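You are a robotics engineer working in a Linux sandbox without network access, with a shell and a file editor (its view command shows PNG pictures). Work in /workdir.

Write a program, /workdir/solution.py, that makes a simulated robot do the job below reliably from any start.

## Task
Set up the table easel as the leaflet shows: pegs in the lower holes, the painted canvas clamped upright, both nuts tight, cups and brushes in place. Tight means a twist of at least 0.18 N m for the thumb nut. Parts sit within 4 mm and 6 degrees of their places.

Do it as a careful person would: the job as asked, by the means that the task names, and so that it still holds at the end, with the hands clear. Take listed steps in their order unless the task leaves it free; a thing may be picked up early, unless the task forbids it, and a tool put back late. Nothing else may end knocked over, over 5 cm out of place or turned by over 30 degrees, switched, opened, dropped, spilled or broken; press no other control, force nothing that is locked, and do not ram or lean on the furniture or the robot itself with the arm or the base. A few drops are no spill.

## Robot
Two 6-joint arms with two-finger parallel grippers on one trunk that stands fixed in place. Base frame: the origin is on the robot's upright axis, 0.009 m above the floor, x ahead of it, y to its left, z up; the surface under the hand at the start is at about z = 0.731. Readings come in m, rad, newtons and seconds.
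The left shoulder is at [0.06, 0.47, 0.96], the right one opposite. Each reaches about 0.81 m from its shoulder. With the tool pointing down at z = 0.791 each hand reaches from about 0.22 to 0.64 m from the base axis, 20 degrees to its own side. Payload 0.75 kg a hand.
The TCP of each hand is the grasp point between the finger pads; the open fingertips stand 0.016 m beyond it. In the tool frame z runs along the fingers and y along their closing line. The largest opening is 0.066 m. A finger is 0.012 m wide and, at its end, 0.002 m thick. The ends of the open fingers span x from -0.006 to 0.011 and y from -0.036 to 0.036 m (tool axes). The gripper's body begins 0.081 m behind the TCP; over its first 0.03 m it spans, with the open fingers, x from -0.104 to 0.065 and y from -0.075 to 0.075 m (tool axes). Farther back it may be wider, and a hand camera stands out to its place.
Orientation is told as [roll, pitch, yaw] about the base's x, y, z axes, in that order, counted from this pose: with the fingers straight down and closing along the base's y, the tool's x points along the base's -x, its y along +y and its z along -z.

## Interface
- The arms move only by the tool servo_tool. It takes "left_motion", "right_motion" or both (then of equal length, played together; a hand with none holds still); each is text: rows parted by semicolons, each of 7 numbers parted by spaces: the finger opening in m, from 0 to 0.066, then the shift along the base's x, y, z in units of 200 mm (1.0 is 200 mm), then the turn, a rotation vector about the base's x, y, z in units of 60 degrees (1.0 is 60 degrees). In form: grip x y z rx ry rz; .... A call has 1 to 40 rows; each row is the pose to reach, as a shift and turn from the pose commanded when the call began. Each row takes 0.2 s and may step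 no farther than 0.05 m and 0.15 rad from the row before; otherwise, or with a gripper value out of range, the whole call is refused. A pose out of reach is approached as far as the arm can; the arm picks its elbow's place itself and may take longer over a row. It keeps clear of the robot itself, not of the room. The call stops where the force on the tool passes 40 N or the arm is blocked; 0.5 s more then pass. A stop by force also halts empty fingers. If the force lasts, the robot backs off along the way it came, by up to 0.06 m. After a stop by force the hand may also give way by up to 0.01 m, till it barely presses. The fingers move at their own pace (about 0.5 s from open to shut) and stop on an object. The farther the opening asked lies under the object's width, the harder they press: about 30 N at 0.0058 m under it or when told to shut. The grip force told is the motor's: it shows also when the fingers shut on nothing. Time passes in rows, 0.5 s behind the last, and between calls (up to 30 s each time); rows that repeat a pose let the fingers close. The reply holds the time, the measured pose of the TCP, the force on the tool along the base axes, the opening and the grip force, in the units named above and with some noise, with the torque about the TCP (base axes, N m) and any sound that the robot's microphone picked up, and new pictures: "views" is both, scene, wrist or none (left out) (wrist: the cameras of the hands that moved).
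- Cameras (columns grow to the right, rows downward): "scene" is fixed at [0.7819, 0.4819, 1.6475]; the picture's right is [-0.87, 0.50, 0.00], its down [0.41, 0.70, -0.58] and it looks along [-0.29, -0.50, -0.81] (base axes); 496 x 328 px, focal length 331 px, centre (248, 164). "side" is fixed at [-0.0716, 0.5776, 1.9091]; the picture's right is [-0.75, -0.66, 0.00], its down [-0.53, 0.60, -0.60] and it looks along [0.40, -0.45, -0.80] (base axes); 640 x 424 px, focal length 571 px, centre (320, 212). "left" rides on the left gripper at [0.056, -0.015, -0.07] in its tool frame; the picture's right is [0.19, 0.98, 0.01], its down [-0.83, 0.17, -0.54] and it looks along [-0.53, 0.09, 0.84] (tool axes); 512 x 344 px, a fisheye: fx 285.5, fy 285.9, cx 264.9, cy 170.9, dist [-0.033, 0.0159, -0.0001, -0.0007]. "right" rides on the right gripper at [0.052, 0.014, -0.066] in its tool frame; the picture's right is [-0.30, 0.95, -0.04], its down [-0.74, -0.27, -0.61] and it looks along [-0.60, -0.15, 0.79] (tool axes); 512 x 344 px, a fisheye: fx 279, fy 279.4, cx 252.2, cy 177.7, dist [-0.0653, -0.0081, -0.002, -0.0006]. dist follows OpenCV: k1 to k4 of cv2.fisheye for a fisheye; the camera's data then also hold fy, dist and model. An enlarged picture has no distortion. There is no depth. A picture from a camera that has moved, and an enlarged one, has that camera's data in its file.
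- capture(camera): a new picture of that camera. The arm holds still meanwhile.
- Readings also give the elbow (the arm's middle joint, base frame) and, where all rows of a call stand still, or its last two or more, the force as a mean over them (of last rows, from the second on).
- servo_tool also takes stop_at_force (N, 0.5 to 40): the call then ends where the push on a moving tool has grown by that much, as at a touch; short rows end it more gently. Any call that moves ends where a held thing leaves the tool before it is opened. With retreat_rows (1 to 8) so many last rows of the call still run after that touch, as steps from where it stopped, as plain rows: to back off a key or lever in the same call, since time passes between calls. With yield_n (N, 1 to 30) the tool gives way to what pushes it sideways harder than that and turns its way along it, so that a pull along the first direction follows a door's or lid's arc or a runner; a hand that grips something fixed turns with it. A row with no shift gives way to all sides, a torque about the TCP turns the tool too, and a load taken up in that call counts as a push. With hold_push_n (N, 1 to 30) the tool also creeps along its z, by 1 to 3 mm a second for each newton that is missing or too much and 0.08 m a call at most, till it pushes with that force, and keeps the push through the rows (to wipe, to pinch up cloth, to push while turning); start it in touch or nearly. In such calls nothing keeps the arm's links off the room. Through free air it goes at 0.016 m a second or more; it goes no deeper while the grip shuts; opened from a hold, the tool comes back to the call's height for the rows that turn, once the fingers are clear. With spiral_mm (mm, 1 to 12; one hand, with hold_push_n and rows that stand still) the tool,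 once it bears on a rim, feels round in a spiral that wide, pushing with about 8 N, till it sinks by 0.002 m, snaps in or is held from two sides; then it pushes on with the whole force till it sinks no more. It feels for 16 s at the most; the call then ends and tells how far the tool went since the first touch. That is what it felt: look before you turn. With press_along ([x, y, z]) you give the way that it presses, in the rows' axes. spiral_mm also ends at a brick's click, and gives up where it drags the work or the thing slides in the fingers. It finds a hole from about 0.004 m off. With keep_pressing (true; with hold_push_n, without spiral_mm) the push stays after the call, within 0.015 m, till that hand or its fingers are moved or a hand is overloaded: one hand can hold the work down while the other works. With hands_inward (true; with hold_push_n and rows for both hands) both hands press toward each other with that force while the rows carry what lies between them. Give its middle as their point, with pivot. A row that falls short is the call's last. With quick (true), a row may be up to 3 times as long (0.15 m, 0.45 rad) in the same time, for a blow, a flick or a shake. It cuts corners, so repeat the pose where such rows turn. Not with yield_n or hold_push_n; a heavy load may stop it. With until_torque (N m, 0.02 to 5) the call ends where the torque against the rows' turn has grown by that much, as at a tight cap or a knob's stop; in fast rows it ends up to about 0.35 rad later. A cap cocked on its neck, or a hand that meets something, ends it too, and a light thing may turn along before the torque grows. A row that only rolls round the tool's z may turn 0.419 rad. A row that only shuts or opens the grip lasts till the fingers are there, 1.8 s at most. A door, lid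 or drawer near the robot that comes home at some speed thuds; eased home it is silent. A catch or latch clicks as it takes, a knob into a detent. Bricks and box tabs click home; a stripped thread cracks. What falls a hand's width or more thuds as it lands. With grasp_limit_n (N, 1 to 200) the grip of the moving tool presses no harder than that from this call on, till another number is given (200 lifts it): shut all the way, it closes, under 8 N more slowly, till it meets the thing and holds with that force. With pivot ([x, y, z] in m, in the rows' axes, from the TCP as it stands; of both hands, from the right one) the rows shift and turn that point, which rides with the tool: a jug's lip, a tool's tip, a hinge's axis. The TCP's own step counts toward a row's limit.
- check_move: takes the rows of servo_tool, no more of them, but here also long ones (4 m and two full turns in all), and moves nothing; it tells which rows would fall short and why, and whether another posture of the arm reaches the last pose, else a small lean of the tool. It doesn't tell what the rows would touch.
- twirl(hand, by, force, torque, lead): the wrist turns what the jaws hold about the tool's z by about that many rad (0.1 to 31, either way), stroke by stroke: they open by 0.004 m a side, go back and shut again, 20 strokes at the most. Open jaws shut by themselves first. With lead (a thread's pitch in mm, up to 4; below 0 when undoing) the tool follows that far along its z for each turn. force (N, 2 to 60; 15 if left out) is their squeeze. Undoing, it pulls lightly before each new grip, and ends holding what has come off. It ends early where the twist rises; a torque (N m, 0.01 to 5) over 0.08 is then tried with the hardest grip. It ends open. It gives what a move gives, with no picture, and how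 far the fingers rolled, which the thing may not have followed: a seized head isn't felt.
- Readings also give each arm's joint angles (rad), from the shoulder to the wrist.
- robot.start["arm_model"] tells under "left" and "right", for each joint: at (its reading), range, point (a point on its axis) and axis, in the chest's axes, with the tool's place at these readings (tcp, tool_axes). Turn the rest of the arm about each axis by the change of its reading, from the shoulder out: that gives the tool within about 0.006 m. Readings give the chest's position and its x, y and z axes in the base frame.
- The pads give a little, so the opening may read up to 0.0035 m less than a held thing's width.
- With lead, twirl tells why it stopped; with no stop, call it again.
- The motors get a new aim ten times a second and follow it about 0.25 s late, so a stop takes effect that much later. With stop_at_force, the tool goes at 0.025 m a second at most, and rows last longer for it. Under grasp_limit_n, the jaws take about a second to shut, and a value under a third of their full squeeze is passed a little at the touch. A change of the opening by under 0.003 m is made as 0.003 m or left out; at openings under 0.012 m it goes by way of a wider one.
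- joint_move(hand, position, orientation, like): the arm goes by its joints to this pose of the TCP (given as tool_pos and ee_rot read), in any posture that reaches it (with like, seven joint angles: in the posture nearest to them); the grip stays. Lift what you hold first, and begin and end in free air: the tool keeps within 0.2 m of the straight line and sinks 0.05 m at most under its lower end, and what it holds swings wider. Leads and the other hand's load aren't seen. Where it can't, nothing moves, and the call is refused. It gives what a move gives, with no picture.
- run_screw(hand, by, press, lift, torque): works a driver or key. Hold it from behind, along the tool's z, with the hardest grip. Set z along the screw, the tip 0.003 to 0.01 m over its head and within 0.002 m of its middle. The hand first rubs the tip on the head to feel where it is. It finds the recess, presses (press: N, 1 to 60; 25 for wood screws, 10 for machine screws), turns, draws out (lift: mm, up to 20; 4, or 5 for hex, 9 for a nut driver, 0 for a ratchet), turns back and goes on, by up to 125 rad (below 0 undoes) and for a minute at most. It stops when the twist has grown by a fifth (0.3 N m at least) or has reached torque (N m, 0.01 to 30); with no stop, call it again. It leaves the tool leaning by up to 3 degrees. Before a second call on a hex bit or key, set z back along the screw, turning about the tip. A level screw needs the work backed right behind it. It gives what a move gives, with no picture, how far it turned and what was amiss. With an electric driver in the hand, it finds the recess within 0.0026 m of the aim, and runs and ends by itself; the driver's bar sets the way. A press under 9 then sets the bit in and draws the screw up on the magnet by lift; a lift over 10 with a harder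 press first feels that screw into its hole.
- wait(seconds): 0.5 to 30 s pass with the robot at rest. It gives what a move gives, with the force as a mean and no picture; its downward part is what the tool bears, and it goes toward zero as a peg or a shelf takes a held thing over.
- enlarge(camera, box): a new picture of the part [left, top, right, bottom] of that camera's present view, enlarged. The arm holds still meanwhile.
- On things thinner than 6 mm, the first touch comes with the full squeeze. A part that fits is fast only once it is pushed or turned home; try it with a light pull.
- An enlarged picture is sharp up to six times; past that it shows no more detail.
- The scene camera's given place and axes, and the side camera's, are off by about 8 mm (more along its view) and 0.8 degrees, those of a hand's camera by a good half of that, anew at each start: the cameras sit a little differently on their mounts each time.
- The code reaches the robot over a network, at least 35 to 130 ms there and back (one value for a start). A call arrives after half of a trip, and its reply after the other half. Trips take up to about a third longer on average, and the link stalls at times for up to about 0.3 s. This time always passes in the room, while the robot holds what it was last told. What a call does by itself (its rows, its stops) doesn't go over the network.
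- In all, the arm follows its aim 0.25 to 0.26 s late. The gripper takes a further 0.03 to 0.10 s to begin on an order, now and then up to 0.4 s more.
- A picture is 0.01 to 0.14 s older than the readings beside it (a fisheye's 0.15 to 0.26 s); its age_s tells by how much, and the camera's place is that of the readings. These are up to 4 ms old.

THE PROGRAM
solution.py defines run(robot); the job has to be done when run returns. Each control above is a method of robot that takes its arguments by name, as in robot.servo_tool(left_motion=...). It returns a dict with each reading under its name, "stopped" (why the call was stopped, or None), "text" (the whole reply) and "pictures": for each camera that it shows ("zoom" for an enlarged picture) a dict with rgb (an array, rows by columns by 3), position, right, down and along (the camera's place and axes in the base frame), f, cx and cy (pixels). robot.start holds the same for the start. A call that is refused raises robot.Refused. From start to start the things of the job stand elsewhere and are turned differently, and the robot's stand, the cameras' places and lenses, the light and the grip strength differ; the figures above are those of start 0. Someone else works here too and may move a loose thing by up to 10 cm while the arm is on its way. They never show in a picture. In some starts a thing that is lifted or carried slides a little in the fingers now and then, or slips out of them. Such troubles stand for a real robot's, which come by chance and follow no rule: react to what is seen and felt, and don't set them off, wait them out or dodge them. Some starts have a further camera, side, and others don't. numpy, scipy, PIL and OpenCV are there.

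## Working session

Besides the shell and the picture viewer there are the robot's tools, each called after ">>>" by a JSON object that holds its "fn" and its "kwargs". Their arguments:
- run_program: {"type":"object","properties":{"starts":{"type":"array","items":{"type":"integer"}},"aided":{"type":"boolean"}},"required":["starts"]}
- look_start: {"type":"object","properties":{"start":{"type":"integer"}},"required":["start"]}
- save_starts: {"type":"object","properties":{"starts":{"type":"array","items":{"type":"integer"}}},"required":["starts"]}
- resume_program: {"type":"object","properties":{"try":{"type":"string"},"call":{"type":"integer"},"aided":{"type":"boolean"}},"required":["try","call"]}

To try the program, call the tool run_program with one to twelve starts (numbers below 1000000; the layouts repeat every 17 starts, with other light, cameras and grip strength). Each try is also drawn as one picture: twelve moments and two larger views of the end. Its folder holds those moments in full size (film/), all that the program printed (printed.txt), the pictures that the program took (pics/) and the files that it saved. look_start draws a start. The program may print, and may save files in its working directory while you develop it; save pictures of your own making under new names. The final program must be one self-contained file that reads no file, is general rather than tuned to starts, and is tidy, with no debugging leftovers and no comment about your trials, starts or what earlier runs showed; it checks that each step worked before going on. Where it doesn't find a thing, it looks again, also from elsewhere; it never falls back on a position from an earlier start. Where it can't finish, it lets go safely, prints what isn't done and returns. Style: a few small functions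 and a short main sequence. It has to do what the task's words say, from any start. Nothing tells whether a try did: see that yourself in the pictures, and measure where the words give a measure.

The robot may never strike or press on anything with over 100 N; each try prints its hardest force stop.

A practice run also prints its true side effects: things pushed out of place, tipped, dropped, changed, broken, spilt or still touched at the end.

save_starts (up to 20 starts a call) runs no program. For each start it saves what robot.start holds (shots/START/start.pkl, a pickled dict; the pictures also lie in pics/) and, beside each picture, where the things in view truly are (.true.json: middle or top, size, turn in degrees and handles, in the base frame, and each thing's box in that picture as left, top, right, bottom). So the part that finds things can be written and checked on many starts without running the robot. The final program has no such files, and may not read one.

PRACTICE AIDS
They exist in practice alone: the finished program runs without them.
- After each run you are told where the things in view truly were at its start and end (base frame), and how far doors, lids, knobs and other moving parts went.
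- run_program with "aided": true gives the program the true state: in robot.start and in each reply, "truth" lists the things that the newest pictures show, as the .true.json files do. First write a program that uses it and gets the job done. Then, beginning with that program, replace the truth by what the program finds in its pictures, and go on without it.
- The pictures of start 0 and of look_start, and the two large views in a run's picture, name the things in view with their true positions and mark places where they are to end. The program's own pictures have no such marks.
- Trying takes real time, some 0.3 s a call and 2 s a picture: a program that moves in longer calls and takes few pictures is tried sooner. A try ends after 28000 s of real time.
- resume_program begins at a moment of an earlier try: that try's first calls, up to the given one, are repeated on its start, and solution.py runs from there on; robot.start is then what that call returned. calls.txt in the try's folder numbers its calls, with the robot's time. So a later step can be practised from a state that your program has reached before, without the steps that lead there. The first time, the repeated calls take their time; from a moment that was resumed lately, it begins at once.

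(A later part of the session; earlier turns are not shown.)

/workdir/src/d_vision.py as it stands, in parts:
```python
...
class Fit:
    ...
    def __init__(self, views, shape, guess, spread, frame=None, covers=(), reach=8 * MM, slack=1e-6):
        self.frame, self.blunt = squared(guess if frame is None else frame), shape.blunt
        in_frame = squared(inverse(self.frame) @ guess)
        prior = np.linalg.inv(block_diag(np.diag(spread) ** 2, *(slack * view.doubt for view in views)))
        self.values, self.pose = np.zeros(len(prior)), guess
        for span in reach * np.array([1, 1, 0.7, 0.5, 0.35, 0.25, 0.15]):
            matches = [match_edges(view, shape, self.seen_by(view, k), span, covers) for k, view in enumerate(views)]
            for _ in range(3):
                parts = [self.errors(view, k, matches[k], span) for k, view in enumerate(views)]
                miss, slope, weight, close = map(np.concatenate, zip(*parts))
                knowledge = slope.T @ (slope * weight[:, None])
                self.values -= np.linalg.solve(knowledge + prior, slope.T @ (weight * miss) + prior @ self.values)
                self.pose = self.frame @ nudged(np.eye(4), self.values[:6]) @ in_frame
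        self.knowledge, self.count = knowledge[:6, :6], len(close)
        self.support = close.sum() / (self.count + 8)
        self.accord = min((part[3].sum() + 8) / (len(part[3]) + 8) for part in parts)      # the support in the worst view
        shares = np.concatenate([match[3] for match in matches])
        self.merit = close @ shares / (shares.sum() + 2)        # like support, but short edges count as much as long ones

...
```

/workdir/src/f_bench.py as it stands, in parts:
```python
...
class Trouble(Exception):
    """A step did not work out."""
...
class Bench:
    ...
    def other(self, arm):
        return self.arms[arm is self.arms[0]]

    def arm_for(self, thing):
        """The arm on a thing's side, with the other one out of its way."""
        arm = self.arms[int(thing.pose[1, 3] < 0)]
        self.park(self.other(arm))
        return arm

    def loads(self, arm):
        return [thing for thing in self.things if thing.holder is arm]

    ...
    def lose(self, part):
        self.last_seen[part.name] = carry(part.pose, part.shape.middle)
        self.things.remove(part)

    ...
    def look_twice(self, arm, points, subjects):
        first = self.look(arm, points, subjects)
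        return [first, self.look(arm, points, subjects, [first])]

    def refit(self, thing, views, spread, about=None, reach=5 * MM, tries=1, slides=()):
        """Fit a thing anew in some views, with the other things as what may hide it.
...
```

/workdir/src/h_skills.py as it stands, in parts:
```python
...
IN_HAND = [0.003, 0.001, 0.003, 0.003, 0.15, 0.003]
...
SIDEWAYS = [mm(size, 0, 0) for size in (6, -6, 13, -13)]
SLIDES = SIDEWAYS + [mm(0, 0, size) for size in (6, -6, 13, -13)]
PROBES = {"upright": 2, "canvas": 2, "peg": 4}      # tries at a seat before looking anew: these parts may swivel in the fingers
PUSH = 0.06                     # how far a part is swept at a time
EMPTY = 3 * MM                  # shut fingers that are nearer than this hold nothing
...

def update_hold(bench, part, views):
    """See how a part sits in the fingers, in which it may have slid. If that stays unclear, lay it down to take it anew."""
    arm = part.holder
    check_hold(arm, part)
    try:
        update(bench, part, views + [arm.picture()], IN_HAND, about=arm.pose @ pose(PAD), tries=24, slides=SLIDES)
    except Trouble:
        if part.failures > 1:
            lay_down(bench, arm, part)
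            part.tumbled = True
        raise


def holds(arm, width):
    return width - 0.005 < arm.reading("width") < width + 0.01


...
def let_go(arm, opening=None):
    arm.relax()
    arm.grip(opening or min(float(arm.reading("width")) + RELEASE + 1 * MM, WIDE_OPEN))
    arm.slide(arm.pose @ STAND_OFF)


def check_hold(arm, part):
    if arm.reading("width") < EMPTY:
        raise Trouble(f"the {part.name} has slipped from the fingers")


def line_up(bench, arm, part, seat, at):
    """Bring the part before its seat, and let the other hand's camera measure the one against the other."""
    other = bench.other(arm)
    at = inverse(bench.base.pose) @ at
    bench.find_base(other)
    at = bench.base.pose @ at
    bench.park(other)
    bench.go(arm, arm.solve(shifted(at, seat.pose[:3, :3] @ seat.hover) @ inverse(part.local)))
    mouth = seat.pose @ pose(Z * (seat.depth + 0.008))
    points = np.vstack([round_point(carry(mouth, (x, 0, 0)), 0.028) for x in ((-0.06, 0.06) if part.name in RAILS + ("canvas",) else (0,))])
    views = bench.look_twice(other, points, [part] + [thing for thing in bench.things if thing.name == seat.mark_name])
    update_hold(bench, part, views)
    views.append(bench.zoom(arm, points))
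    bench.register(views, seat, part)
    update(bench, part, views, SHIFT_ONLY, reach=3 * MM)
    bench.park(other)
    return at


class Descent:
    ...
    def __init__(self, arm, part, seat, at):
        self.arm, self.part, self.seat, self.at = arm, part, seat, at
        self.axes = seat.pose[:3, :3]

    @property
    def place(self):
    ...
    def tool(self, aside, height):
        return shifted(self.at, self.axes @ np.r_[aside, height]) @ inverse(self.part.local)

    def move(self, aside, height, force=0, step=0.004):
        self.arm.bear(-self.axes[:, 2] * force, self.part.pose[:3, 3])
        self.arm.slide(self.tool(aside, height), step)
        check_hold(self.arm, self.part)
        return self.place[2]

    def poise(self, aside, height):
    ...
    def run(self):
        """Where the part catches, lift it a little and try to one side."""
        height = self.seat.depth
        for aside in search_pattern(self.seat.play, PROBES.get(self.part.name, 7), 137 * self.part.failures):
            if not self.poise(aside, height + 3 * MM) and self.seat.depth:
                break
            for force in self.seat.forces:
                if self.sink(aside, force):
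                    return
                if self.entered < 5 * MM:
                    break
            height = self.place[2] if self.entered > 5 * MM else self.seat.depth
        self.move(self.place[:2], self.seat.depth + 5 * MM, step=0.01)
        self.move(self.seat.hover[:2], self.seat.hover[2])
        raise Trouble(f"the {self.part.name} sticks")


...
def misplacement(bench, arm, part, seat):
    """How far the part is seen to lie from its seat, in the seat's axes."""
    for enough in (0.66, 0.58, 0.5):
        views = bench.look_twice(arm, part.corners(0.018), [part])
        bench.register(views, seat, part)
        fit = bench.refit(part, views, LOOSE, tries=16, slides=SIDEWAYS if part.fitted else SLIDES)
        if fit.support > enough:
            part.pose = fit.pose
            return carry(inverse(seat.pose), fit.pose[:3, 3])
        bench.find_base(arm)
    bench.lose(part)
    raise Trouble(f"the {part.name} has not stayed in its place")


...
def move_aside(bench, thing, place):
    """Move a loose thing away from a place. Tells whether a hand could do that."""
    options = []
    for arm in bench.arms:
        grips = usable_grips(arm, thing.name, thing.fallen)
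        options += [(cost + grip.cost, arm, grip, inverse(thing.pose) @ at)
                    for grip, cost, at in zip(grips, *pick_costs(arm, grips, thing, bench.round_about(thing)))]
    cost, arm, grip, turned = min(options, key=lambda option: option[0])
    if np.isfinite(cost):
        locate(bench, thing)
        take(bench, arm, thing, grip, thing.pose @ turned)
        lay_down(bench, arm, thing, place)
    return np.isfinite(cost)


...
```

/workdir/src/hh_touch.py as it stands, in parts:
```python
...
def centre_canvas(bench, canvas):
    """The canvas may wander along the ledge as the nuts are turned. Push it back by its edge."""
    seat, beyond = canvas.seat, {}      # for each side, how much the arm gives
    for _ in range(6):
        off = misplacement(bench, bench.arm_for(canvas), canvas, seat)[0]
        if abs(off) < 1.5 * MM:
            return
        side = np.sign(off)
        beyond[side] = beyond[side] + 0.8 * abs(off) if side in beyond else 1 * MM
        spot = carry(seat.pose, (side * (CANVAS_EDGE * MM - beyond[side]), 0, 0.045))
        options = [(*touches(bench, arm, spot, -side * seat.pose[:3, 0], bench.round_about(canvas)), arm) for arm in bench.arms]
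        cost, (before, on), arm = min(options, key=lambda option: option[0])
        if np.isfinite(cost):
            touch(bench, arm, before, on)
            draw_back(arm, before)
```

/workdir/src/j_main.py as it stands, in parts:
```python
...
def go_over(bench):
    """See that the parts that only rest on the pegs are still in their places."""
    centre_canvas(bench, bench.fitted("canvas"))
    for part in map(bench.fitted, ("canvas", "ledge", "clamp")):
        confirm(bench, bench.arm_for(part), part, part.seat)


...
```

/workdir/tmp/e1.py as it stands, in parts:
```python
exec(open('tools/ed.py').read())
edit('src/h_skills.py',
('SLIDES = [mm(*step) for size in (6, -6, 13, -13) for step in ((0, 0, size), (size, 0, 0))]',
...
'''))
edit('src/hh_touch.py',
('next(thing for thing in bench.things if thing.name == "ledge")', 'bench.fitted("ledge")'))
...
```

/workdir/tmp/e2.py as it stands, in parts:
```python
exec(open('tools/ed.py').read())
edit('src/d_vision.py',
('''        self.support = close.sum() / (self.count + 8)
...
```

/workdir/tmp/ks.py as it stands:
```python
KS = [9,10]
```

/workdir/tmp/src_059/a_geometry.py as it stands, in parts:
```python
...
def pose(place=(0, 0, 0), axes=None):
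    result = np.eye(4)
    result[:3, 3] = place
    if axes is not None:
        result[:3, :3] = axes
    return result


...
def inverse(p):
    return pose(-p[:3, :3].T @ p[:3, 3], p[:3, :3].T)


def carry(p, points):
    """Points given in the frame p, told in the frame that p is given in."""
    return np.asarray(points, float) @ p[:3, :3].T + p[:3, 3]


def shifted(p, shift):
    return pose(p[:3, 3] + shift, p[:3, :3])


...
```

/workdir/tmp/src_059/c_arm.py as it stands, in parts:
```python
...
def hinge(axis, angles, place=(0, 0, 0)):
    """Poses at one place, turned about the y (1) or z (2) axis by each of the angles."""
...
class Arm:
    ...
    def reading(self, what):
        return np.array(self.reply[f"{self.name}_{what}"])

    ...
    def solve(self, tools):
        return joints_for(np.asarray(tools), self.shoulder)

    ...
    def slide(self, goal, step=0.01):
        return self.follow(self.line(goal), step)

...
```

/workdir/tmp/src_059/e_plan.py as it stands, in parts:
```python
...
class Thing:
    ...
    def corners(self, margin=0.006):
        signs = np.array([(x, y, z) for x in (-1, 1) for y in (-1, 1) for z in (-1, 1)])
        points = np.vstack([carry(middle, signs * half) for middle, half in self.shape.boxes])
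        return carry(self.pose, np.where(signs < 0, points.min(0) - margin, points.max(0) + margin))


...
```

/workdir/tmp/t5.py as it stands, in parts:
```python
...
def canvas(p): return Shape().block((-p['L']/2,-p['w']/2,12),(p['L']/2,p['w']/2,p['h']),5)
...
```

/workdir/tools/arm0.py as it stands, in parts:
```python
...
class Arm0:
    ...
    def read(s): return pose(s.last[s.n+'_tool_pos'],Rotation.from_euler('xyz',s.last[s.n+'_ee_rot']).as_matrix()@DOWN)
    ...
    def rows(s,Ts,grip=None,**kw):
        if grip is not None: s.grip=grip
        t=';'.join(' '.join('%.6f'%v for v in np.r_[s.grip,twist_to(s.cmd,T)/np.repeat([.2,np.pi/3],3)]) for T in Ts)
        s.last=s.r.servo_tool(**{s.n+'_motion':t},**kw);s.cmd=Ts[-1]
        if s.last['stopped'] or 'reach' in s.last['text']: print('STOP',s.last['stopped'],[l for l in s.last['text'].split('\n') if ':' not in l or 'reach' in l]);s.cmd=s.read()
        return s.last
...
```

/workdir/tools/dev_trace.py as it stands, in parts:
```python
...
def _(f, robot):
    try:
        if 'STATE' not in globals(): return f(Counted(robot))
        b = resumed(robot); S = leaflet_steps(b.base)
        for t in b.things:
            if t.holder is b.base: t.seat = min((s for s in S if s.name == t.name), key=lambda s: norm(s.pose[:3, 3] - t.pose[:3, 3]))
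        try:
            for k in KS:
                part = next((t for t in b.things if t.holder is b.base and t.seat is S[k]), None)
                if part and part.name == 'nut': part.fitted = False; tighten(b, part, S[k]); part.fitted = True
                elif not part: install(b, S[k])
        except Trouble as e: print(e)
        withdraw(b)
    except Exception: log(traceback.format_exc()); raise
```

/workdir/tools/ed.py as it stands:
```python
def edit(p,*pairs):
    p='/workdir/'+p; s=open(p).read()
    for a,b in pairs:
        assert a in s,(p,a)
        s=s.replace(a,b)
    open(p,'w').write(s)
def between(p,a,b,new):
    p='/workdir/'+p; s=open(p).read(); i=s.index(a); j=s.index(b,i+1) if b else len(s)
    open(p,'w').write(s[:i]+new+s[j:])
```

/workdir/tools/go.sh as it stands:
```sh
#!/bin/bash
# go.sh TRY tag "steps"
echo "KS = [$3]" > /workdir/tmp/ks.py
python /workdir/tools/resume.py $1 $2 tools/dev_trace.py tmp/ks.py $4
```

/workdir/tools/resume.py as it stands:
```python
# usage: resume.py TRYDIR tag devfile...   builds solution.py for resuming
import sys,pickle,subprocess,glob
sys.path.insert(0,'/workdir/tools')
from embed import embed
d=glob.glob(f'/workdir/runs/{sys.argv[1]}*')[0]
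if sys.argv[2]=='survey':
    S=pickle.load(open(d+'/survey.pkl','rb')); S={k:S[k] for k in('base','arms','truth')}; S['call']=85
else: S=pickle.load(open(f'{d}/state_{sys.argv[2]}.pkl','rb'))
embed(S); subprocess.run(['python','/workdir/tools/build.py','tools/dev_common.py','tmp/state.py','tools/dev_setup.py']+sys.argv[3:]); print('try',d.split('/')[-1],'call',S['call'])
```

```bash
cd /workdir; grep -n "MISPLACED canvas" runs/060_start88/log.txt | head -2; tac runs/060_start88/log.txt | sed '/MISPLACED blue/q' | tac | grep -v register | cut -c1-130
```

```text
127:  MISPLACED canvas [ 0.4  2.2 -0.1] tilt 0.0
323:  MISPLACED canvas [ 1.5  0.1 -0. ] tilt 0.0
  MISPLACED blue brush [-0.   0.1  0.1] tilt 0.2
    60 misplacement canvas moved [ 0.  -1.5 -0.   0.2  0.   0.8] sup 0.83 122 0.74
  MISPLACED canvas [ 1.5  0.1 -0. ] tilt 0.0
  touch right [-0.1   0.21  0.97] [ 1.  -1.4  0.1] [-2.1 -2.9  1.5] [1476 t2650 cpu259]
    61 misplacement canvas moved [-0.2  5.2  0.1 -0.5  0.9 -2.7] sup 0.81 155 0.74
  MISPLACED canvas [-3.6 -0.5  0. ] tilt 0.9
  touch left [0.12 0.1  0.99] [0.6 0.5 0.8] [-2.1  2.   1.5] [1492 t2680 cpu260]
    62 misplacement canvas moved [-1.8 -5.5  0.3  0.2  0.2  1.1] sup 0.85 253 0.8
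  MISPLACED canvas [ 2.  -1.9  0. ] tilt 1.1
  touch right [ 0.12 -0.22  0.97] [ 0.1 -1.4 -0.4] [-1.6 -1.4  0.8] [1511 t2714 cpu262]
    63 misplacement canvas moved [ 4.6  0.1 -6.1  1.9 -0.4  9.5] sup 0.93 120 0.83
  MISPLACED canvas [ 1.6  3.6 -5.2] tilt 0.8
  touch right [ 0.14 -0.21  0.97] [ 0.1 -1.3 -1. ] [-1.7 -1.6  2.1] [1526 t2737 cpu263]
    64 misplacement canvas moved [ 4.3  4.6 -0.7 -0.9  0.1 -3.9] sup 0.84 240 0.79
  MISPLACED canvas [-3.2  7.7 -5.2] tilt 0.8
  touch left [0.13 0.1  0.99] [ 1.4  1.8 -0.3] [-2.8  2.4  0.7] [1544 t2770 cpu265]
    65 misplacement canvas moved [ 0.2 -5.1 -0.1  0.  -0.4 -0.3] sup 0.79 201 0.73
  MISPLACED canvas [ 1.9  8.3 -5.2] tilt 0.4
  touch right [ 0.14 -0.24  0.96] [ 0.4 -1.7 -0.4] [-1.7 -1.4  0.9] [1565 t2804 cpu266]
    66 misplacement canvas moved [-0.1  5.9  0.1 -0.1  0.  -0.7] sup 0.79 153 0.72
  MISPLACED canvas [-4.   7.8 -5.2] tilt 0.4
    66 find_base base moved [ 0.3  0.2 -0.   0.   0.   0.1] sup 0.81 196 0.83
    67 misplacement canvas moved [ 3.7  4.2 -0.7  0.9 -0.4  0.4] sup 0.79 114 0.7
  MISPLACED canvas [-4.4  3.5 -0.1] tilt 0.9
    67 find_base base moved [-0.2  0.4  0.  -0.  -0.  -0.1] sup 0.9 72 0.85
  TROUBLE [1588 t2838 cpu268] ('the canvas does not sit right',) ['_run_module_as_main', '_run_code', '<module>', 'run', 'go_over'
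STATE end call 1588 time 2837.8
```

```bash
cd /workdir; cat > tmp/e3.py <<'E'
exec(open('tools/ed.py').read())
edit('src/d_vision.py',
('''        self.accord = min((part[3].sum() + 8) / (len(part[3]) + 8) for part in parts)      # the support in the worst view
''',''))
between('src/hh_touch.py', '    seat, beyond = canvas.seat', '        options = ',
'''    seat, side = canvas.seat, 0
    stops = {way: way * (CANVAS_EDGE + 1) * MM for way in (-1, 0, 1)}       # where a push from each side is to end
    for _ in range(6):
        off = misplacement(bench, bench.arm_for(canvas), canvas, seat)[0]
        if abs(off) < 2 * MM:
            return
        stops[side] -= 0.7 * off
        side = np.sign(off)
        spot = carry(seat.pose, (stops[side], 0, 0.045))
''')
edit('src/h_skills.py',
('''    for enough in (0.66, 0.58, 0.5):
''','''    guesses = dict(slides=SIDEWAYS) if part.fitted else dict(slides=SLIDES, tries=16)
    for enough in (0.66, 0.58, 0.5):
'''),
('tries=16, slides=SIDEWAYS if part.fitted else SLIDES)', '**guesses)'),
('''def update_hold(bench, part, views):''',
'''def search_hold(bench, part):
    """Look at the whole of a held part, in case that it has slid or swivelled far in the fingers."""
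    pad = inverse(part.local) @ pose(PAD)
    swivels = pad @ hinge(1, np.arange(-36, 37, 9) * DEG) @ inverse(pad)
    drops = np.arange(-0.009, min(part.shape.rows[:, 2].max() - pad[2, 3], 0.07), 0.009)
    views = bench.look_twice(bench.other(part.holder), part.corners(0.035), [part])
    fit = bench.refit(part, views, np.multiply(IN_HAND, (4, 1, 4, 1, 2, 1)), part.pose @ pad, 8 * MM,
                      slides=[swivel @ pose(-Z * drop) for swivel in swivels for drop in drops])
    if fit.support > 0.6:
        part.pose = fit.pose


def update_hold(bench, part, views):'''),
('''    check_hold(arm, part)
    try:
''', '''    check_hold(arm, part)
    if part.failures > 1 and part.name not in SMALL:
        search_hold(bench, part)
    try:
'''),
('''    bench.go(arm, arm.solve(shifted(at, seat.pose[:3, :3] @ seat.hover) @ inverse(part.local)))
    mouth''', '''    poised = shifted(at, seat.pose[:3, :3] @ seat.hover)
    bench.go(arm, arm.solve(poised @ inverse(part.local)))
    mouth'''),
('''    update_hold(bench, part, views)
    views.append''', '''    update_hold(bench, part, views)
    if (poised - part.pose)[:3, 3] @ seat.pose[:3, 2] > 0.012:
        raise Trouble(f"the {part.name} hangs too low in the fingers")
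    views.append'''),
('''        self.axes = seat.pose[:3, :3]

''', '''        self.axes, self.width = seat.pose[:3, :3], arm.reading("width")

'''),
('''        self.arm.slide(self.tool(aside, height), step)
        check_hold''', '''        self.arm.slide(self.tool(aside, height), step)
        if not holds(self.arm, self.width):     # the fingers may have slid off onto something else
            let_go(self.arm)
        check_hold'''),
('''def check_hold(arm, part):
    if arm.reading("width") < EMPTY:
''', '''def empty_handed(arm):
    return arm.opening > 0 or arm.reading("width") < EMPTY


def check_hold(arm, part):
    if empty_handed(arm):
'''),
('''        if arm.reading("width") < EMPTY:
            for part in bench.loads(arm):
                bench.lose(part)
            arm.opening = WIDE_OPEN / 2
''', '''        if empty_handed(arm):
            for part in bench.loads(arm):
                bench.lose(part)
            arm.opening = arm.opening or WIDE_OPEN / 2
'''),
('''                if self.entered < 5 * MM:
                    break''', '''                if self.entered < LEAD_INS.get(self.part.name, 5) * MM:
                    break'''),
('''PUSH = 0.06 ''', '''LEAD_INS = {"cross rail": 34, "ledge": 34, "clamp": 40}         # these are not pressed before they are past the shoulders
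PUSH = 0.06 '''),
)
E
python tmp/e3.py; grep -n "stops = " -B4 -A14 src/hh_touch.py; grep -n "\.opening = " src/*.py
```

```text
53-
54-def centre_canvas(bench, canvas):
55-    """The canvas may wander along the ledge as the nuts are turned. Push it back by its edge."""
56-    seat, side = canvas.seat, 0
57:    stops = {way: way * (CANVAS_EDGE + 1) * MM for way in (-1, 0, 1)}       # where a push from each side is to end
58-    for _ in range(6):
59-        off = misplacement(bench, bench.arm_for(canvas), canvas, seat)[0]
60-        if abs(off) < 2 * MM:
61-            return
62-        stops[side] -= 0.7 * off
63-        side = np.sign(off)
64-        spot = carry(seat.pose, (stops[side], 0, 0.045))
65-        options = [(*touches(bench, arm, spot, -side * seat.pose[:3, 0], bench.round_about(canvas)), arm) for arm in bench.arms]
66-        cost, (before, on), arm = min(options, key=lambda option: option[0])
67-        if np.isfinite(cost):
68-            touch(bench, arm, before, on)
69-            draw_back(arm, before)
src/c_arm.py:236:        self.opening = opening
src/c_arm.py:246:        view.arm, view.opening = self, float(self.reading("width"))
src/ee_grips.py:16:        self.opening = min(width + ROOM, WIDE_OPEN)
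src/h_skills.py:64:    arm.opening = grip.opening
src/h_skills.py:302:    arm.opening = WIDE_OPEN / 2
src/h_skills.py:325:            arm.opening = arm.opening or WIDE_OPEN / 2
src/hh_touch.py:32:    arm.opening = WIDE_OPEN / 2
src/i_nuts.py:39:        self.arm.opening = ROUND_NUT
```

```bash
cd /workdir; python - <<'E'
exec(open('tools/ed.py').read())
edit('tools/dev_trace.py',("            for k in KS:\n","            for k in KS:\n                if k == 16: go_over(b); continue\n"))
E
tools/go.sh 060_start101 s1 "1"
```

```text
2483 lines
try 060_start101 call 196
```

>>> {"fn": "resume_program", "kwargs": {"try": "060_start101", "call": 196}}

```text
start 101: the program ran to its end; ended at 790 s after 291 calls; force stops 0; side effects: none; picture: runs/064_start101/film.png
truly, at the start (base frame, m): easel base middle [0.415, -0.043, 0.785], turned -84.0 degrees; easel upright middle [0.587, 0.071, 0.871], turned 70.0 degrees; rest peg middle [0.585, -0.305, 0.771], turned -160.0 degrees; easel upright middle [0.576, -0.097, 0.871], turned 83.0 degrees; rest peg middle [0.259, -0.335, 0.771], turned -52.0 degrees; cross rail middle [0.366, 0.22, 0.761], turned 65.0 degrees; picture ledge middle [0.45, 0.255, 0.764], turned 79.0 degrees; top clamp middle [0.549, 0.227, 0.764], turned 86.0 degrees; head rail middle [0.633, 0.242, 0.76], turned -117.0 degrees; painted canvas middle [0.557, -0.331, 0.804], turned 83.0 degrees; dipper cup middle [0.37, -0.247, 0.773], turned -118.0 degrees; dipper cup middle [0.501, -0.359, 0.773], turned -139.0 degrees; blue stencil brush middle [0.459, -0.356, 0.814], turned -180.0 degrees; green stencil brush middle [0.47, -0.3, 0.809], turned 129.0 degrees; yellow stencil brush middle [0.459, -0.23, 0.804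], turned 109.0 degrees; thumb nut middle [0.296, -0.055, 0.761], turned -112.0 degrees
truly, at the end (base frame, m): easel base middle [0.405, -0.048, 0.785], turned -87.0 degrees; easel upright middle [0.418, 0.013, 0.895], turned 93.0 degrees; rest peg middle [0.584, -0.305, 0.771], turned -160.0 degrees; easel upright middle [0.424, -0.107, 0.895], turned 93.0 degrees; rest peg middle [0.258, -0.335, 0.771], turned -52.0 degrees; cross rail middle [0.365, 0.22, 0.761], turned 65.0 degrees; picture ledge middle [0.449, 0.255, 0.764], turned 79.0 degrees; top clamp middle [0.548, 0.227, 0.764], turned 86.0 degrees; head rail middle [0.633, 0.242, 0.76], turned -117.0 degrees; painted canvas middle [0.556, -0.332, 0.804], turned 83.0 degrees; dipper cup middle [0.37, -0.247, 0.773], turned -118.0 degrees; dipper cup middle [0.5, -0.359, 0.773], turned -139.0 degrees; blue stencil brush middle [0.458, -0.356, 0.814], turned -180.0 degrees; green stencil brush middle [0.469, -0.3, 0.809], turned 129.0 degrees; yellow stencil brush middle [0.458, -0.231, 0.804], turned 109.0 degrees; thumb nut middle [0.296, -0.055, 0.761], turned -112.0 degrees
fitted 2 [487 t790 cpu51] MB 303
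```

```bash
cd /workdir; cut -c1-150 runs/064_start101/log.txt | grep -v "register\|find_base" | head -50; tools/go.sh 060_start93 s2 "2"
```

```text
STATE s1 call 199 time 366.7
STEP 1 upright [199 t367 cpu1]
    0 examine upright moved [0.1 0.3 0.3 0.1 0.  0.4] sup 0.84 708 0.76
  plan [207 t384 cpu2] upright 1.0 right pad [ 0. -7. 66.] z [ 0.   -0.87 -0.5 ] y [1. 0. 0.] seat
    0 take upright moved [ 0.2  0.1 -1.2 -0.  -0.4 -0.1] sup 0.78 318 0.64
  plan [216 t396 cpu2] upright 0.22 right pad [ 0. -7. 66.] z [ 0.   -0.87 -0.5 ] y [1. 0. 0.] seat
    1 update_hold upright moved [ 16.6   1.5  -2.5   1.3 -13.2  -0.1] sup 0.85 337 0.67
    2 line_up upright moved [ 0.7  0.5  0.  -0.   0.  -0. ] sup 0.78 285 0.75
    sink [0. 0.] 0 [-0.8 -1.2 36.7] -> [-1.9  1.3 36.8] [ 0.7 -0.   0.6] F [ 2. -3.  8.] w 17.1 23.1 [252 t447 cpu5]
    sink [1.4 0. ] 0 [ 1.2  0.  38.5] -> [ 1.2  1.4 36.6] [ 0.7 -0.3  0.3] F [ 1. -2.  7.] w 17.1 23.1 [254 t449 cpu5]
  TROUBLE [256 t451 cpu5] ('the upright sticks',) ['_run_code', '<module>', 'install', 'put_in', 'set_down', 'run']
  plan [256 t451 cpu5] upright 0.23 right pad [-0. -5. 66.] z [-0.   -0.73 -0.68] y [ 1.  0. -0.] seat
    3 update_hold upright moved [ 7.5  0.4 -2.2  0.6 -4.1  0.1] sup 0.72 385 0.7
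    4 line_up upright moved [ 0.6 -0.7  1.7 -0.   0.  -0. ] sup 0.7 312 0.76
    sink [0. 0.] 0 [ 2.   1.7 38.1] -> [ 0.8  2.8 37.2] [ 0.4 -0.1  0.5] F [ 0. -2. 10.] w 17.1 23.2 [292 t501 cpu11]
    sink [-1.  1.] 0 [-1.3  1.4 37.1] -> [-2.3  3.4 37.2] [ 0.8 -0.1  0.7] F [ 0. -3. 10.] w 17.1 23.2 [302 t510 cpu11]
  TROUBLE [304 t512 cpu11] ('the upright sticks',) ['_run_code', '<module>', 'install', 'put_in', 'set_down', 'run']
  plan [304 t512 cpu11] upright 0.22 right pad [ 1. -1. 65.] z [-0.   -0.68 -0.74] y [ 1.  0. -0.] seat
    5 search_hold upright moved [ 50.6   3.1 -12.5   2.3 -38.1   0.1] sup 0.46 186 0.74
    6 update_hold upright moved [-1.8  0.5 -2.6 -0.1  2.4 -0. ] sup 0.66 370 0.67
    7 line_up upright moved [-0.   0.1  0.6 -0.   0.  -0. ] sup 0.71 295 0.8
    sink [0. 0.] 0 [ 1.   0.8 37.3] -> [ 0.9  1.9 34.3] [ 0.3 -0.   0. ] F [1. 1. 5.] w 17.1 23.2 [347 t577 cpu21]
    sink [ 0.1 -1.4] 0 [ 0.1 -1.  37.3] -> [ 0.1  0.5 33.9] [0.5 0.  0.3] F [ 1. -0.  7.] w 17.1 23.5 [353 t582 cpu21]
  TROUBLE [355 t584 cpu21] ('the upright sticks',) ['_run_code', '<module>', 'install', 'put_in', 'set_down', 'run']
  plan [355 t584 cpu21] upright 0.22 right pad [ 0.  0. 68.] z [-0.   -0.71 -0.71] y [ 1.  0. -0.] seat
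    9 search_hold upright moved [-1.8 -0.2  6.5  0.1 -1.9  0. ] sup 0.42 435 0.61
    10 update_hold upright moved [-2.8 -0.1  1.2  0.1 -0.  -0. ] sup 0.67 351 0.65
    11 line_up upright moved [ 0.1 -0.1  0.  -0.   0.  -0. ] sup 0.71 279 0.78
    sink [0. 0.] 0 [-0.1  0.4 37.8] -> [-0.6  1.6 35.4] [ 0.5 -0.3  0.5] F [ 0. -2. 10.] w 17.1 22.9 [390 t643 cpu32]
    sink [0.9 1.1] 0 [ 0.1  0.  36.9] -> [-0.5  1.8 35.3] [ 0.5 -0.4  0.8] F [ 1. -3. 11.] w 17.1 23.1 [408 t658 cpu32]
  TROUBLE [410 t660 cpu32] ('the upright sticks',) ['_run_code', '<module>', 'install', 'put_in', 'set_down', 'run']
  plan [410 t660 cpu32] upright 0.21 right pad [ 0. -3. 67.] z [-0.   -0.71 -0.71] y [ 1.  0. -0.] seat
    11 search_hold upright moved [ 22.9   1.4 -37.2   0.5 -17.7   0.1] sup 0.81 405 0.85
    12 update_hold upright moved [ 0.8 -0.1  0.2  0.  -0.3  0. ] sup 0.81 454 0.79
  TROUBLE [430 t701 cpu40] ('the upright hangs too low in the fingers',) ['_run_code', '<module>', 'install', 'put_in', 'set_down', 'line_up']
  plan [430 t701 cpu40] upright 0.16 right pad [ -0.  -5. 103.] z [-0.01 -0.45 -0.89] y [ 1.  0. -0.] seat
    12 search_hold upright moved [-2.3 -0.3  0.6 -0.   0.5 -0. ] sup 0.71 428 0.7
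    13 update_hold upright moved [ 1.7 -0.7 -1.1 -0.2  0.3  0. ] sup 0.84 336 0.72
    14 line_up upright moved [-0.3  0.7 -0.1 -0.   0.  -0. ] sup 0.83 282 0.86
    sink [0. 0.] 0 [-1.4 -1.3 36.5] -> [-0.1  0.7  0.4] [ 0.3  0.3 -0. ] F [ 3. -2.  4.] w 17.1 22.8 [477 t773 cpu49]
    15 misplacement upright moved [-0.6  0.3  0.7  0.2  0.7  0.3] sup 0.87 573 0.78
  MISPLACED upright [-0.3 -0.7  0.6] tilt 0.7
STATE end call 486 time 785.3
2483 lines
try 060_start93 call 292
```

>>> {"fn": "resume_program", "kwargs": {"try": "060_start93", "call": 292}}

```text
start 93: the program ran to its end; ended at 613 s after 65 calls; force stops 0; side effects: none; picture: runs/065_start93/film.png
truly, at the start (base frame, m): easel base middle [0.424, -0.158, 0.781], turned -72.0 degrees; easel upright middle [0.576, -0.032, 0.867], turned 87.0 degrees; rest peg middle [0.284, -0.07, 0.767], turned -51.0 degrees; easel upright middle [0.569, -0.172, 0.867], turned -96.0 degrees; rest peg middle [0.499, -0.415, 0.767], turned -54.0 degrees; cross rail middle [0.302, 0.176, 0.757], turned 86.0 degrees; picture ledge middle [0.425, 0.164, 0.76], turned 81.0 degrees; top clamp middle [0.517, 0.159, 0.76], turned -82.0 degrees; head rail middle [0.595, 0.209, 0.756], turned 132.0 degrees; painted canvas middle [0.568, -0.407, 0.8], turned 87.0 degrees; dipper cup middle [0.285, -0.118, 0.769], turned 32.0 degrees; dipper cup middle [0.367, -0.482, 0.769], turned -72.0 degrees; blue stencil brush middle [0.468, -0.402, 0.81], turned 85.0 degrees; green stencil brush middle [0.449, -0.33, 0.805], turned -77.0 degrees; yellow stencil brush middle [0.465, -0.467, 0.8], turned -9.0 degrees; thumb nut middle [0.285, -0.283, 0.757], turned -3.0 degrees
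truly, at the end (base frame, m): easel base middle [0.424, -0.158, 0.781], turned -72.0 degrees; easel upright middle [0.458, -0.211, 0.891], turned 108.0 degrees; rest peg middle [0.284, -0.07, 0.767], turned -51.0 degrees; easel upright middle [0.42, -0.097, 0.891], turned -72.0 degrees; rest peg middle [0.499, -0.415, 0.767], turned -54.0 degrees; cross rail middle [0.427, -0.158, 0.816], turned 108.0 degrees; picture ledge middle [0.425, 0.164, 0.76], turned 81.0 degrees; top clamp middle [0.517, 0.159, 0.76], turned -82.0 degrees; head rail middle [0.595, 0.209, 0.756], turned 132.0 degrees; painted canvas middle [0.568, -0.407, 0.8], turned 87.0 degrees; dipper cup middle [0.285, -0.118, 0.769], turned 32.0 degrees; dipper cup middle [0.367, -0.482, 0.769], turned -72.0 degrees; blue stencil brush middle [0.468, -0.402, 0.81], turned 85.0 degrees; green stencil brush middle [0.449, -0.33, 0.805], turned -77.0 degrees; yellow stencil brush middle [0.465, -0.467, 0.8], turned -9.0 degrees; thumb nut middle [0.285, -0.283, 0.757], turned -3.0 degrees
fitted 3 [357 t613 cpu5] MB 282
```

```bash
cd /workdir; cut -c1-150 runs/065_start93/log.txt | grep -v "register\|find_base" | head -30
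```

```text
STATE s2 call 295 time 513.2
STEP 2 cross rail [295 t513 cpu1]
    0 examine cross rail moved [ 0.2 -0.4  0.5 -0.1 -0.6 -0. ] sup 0.94 433 0.93
  plan [302 t526 cpu2] cross rail 1.86 left pad [56.  0.  9.] z [-0.74  0.   -0.67] y [0. 1. 0.] seat
    0 take cross rail moved [-0.3  0.5  0.1 -0.   0.1 -0.1] sup 0.95 156 0.94
  plan [313 t540 cpu2] cross rail 0.66 left pad [56.  0.  9.] z [-0.74  0.   -0.67] y [0. 1. 0.] seat
    1 update_hold cross rail moved [ 1.1 -0.2  0.6 -0.1 -0.   0. ] sup 0.77 435 0.79
    2 line_up cross rail moved [-1.   0.  -0.4  0.   0.  -0.1] sup 0.93 443 0.91
    sink [0. 0.] 0 [  0.6   0.1 203.9] -> [0.6 1.4 0.2] [ 0.1 -0.2 -0.1] F [-3. -1.  5.] w 26.8 33.1 [346 t593 cpu4]
    3 misplacement cross rail moved [ 0.4 -0.5  0.1  0.3 -0.7  0.1] sup 0.83 205 0.85
  MISPLACED cross rail [0.6 0.3 0.1] tilt 0.7
STATE end call 355 time 606.1
```

```bash
cd /workdir && ls && wc -l src/*.py && cat tools/full.sh tools/go.sh tools/sum.sh
```

```text
pics
runs
shots
solution.py
src
start0
tmp
tools
   258 src/a_geometry.py
   108 src/b_parts.py
   250 src/c_arm.py
   242 src/d_vision.py
   166 src/e_plan.py
   231 src/ee_grips.py
   307 src/f_bench.py
   187 src/g_search.py
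   352 src/h_skills.py
    69 src/hh_touch.py
    96 src/i_nuts.py
    68 src/j_main.py
  2334 total
#!/bin/bash
cd /workdir; python tools/build.py tools/dev_common.py tools/dev_setup.py tools/dev_trace.py $@
#!/bin/bash
# go.sh TRY tag "steps"
echo "KS = [$3]" > /workdir/tmp/ks.py
python /workdir/tools/resume.py $1 $2 tools/dev_trace.py tmp/ks.py $4
#!/bin/bash
for d in /workdir/runs/$1_*; do echo "== $(basename $d) $(tail -2 $d/printed.txt | tr '\n' ' ' | cut -c1-200)"; grep -h "TROUBLE\|CALL\|Error" $d/log.txt | sed "s/'_run_module_as_main', //; s/'_run_code', //; s/'<module>', //; s/'run', //; s/'install', //; s/'//g" | cut -c1-${2:-150} | head -${3:-12}; done
```

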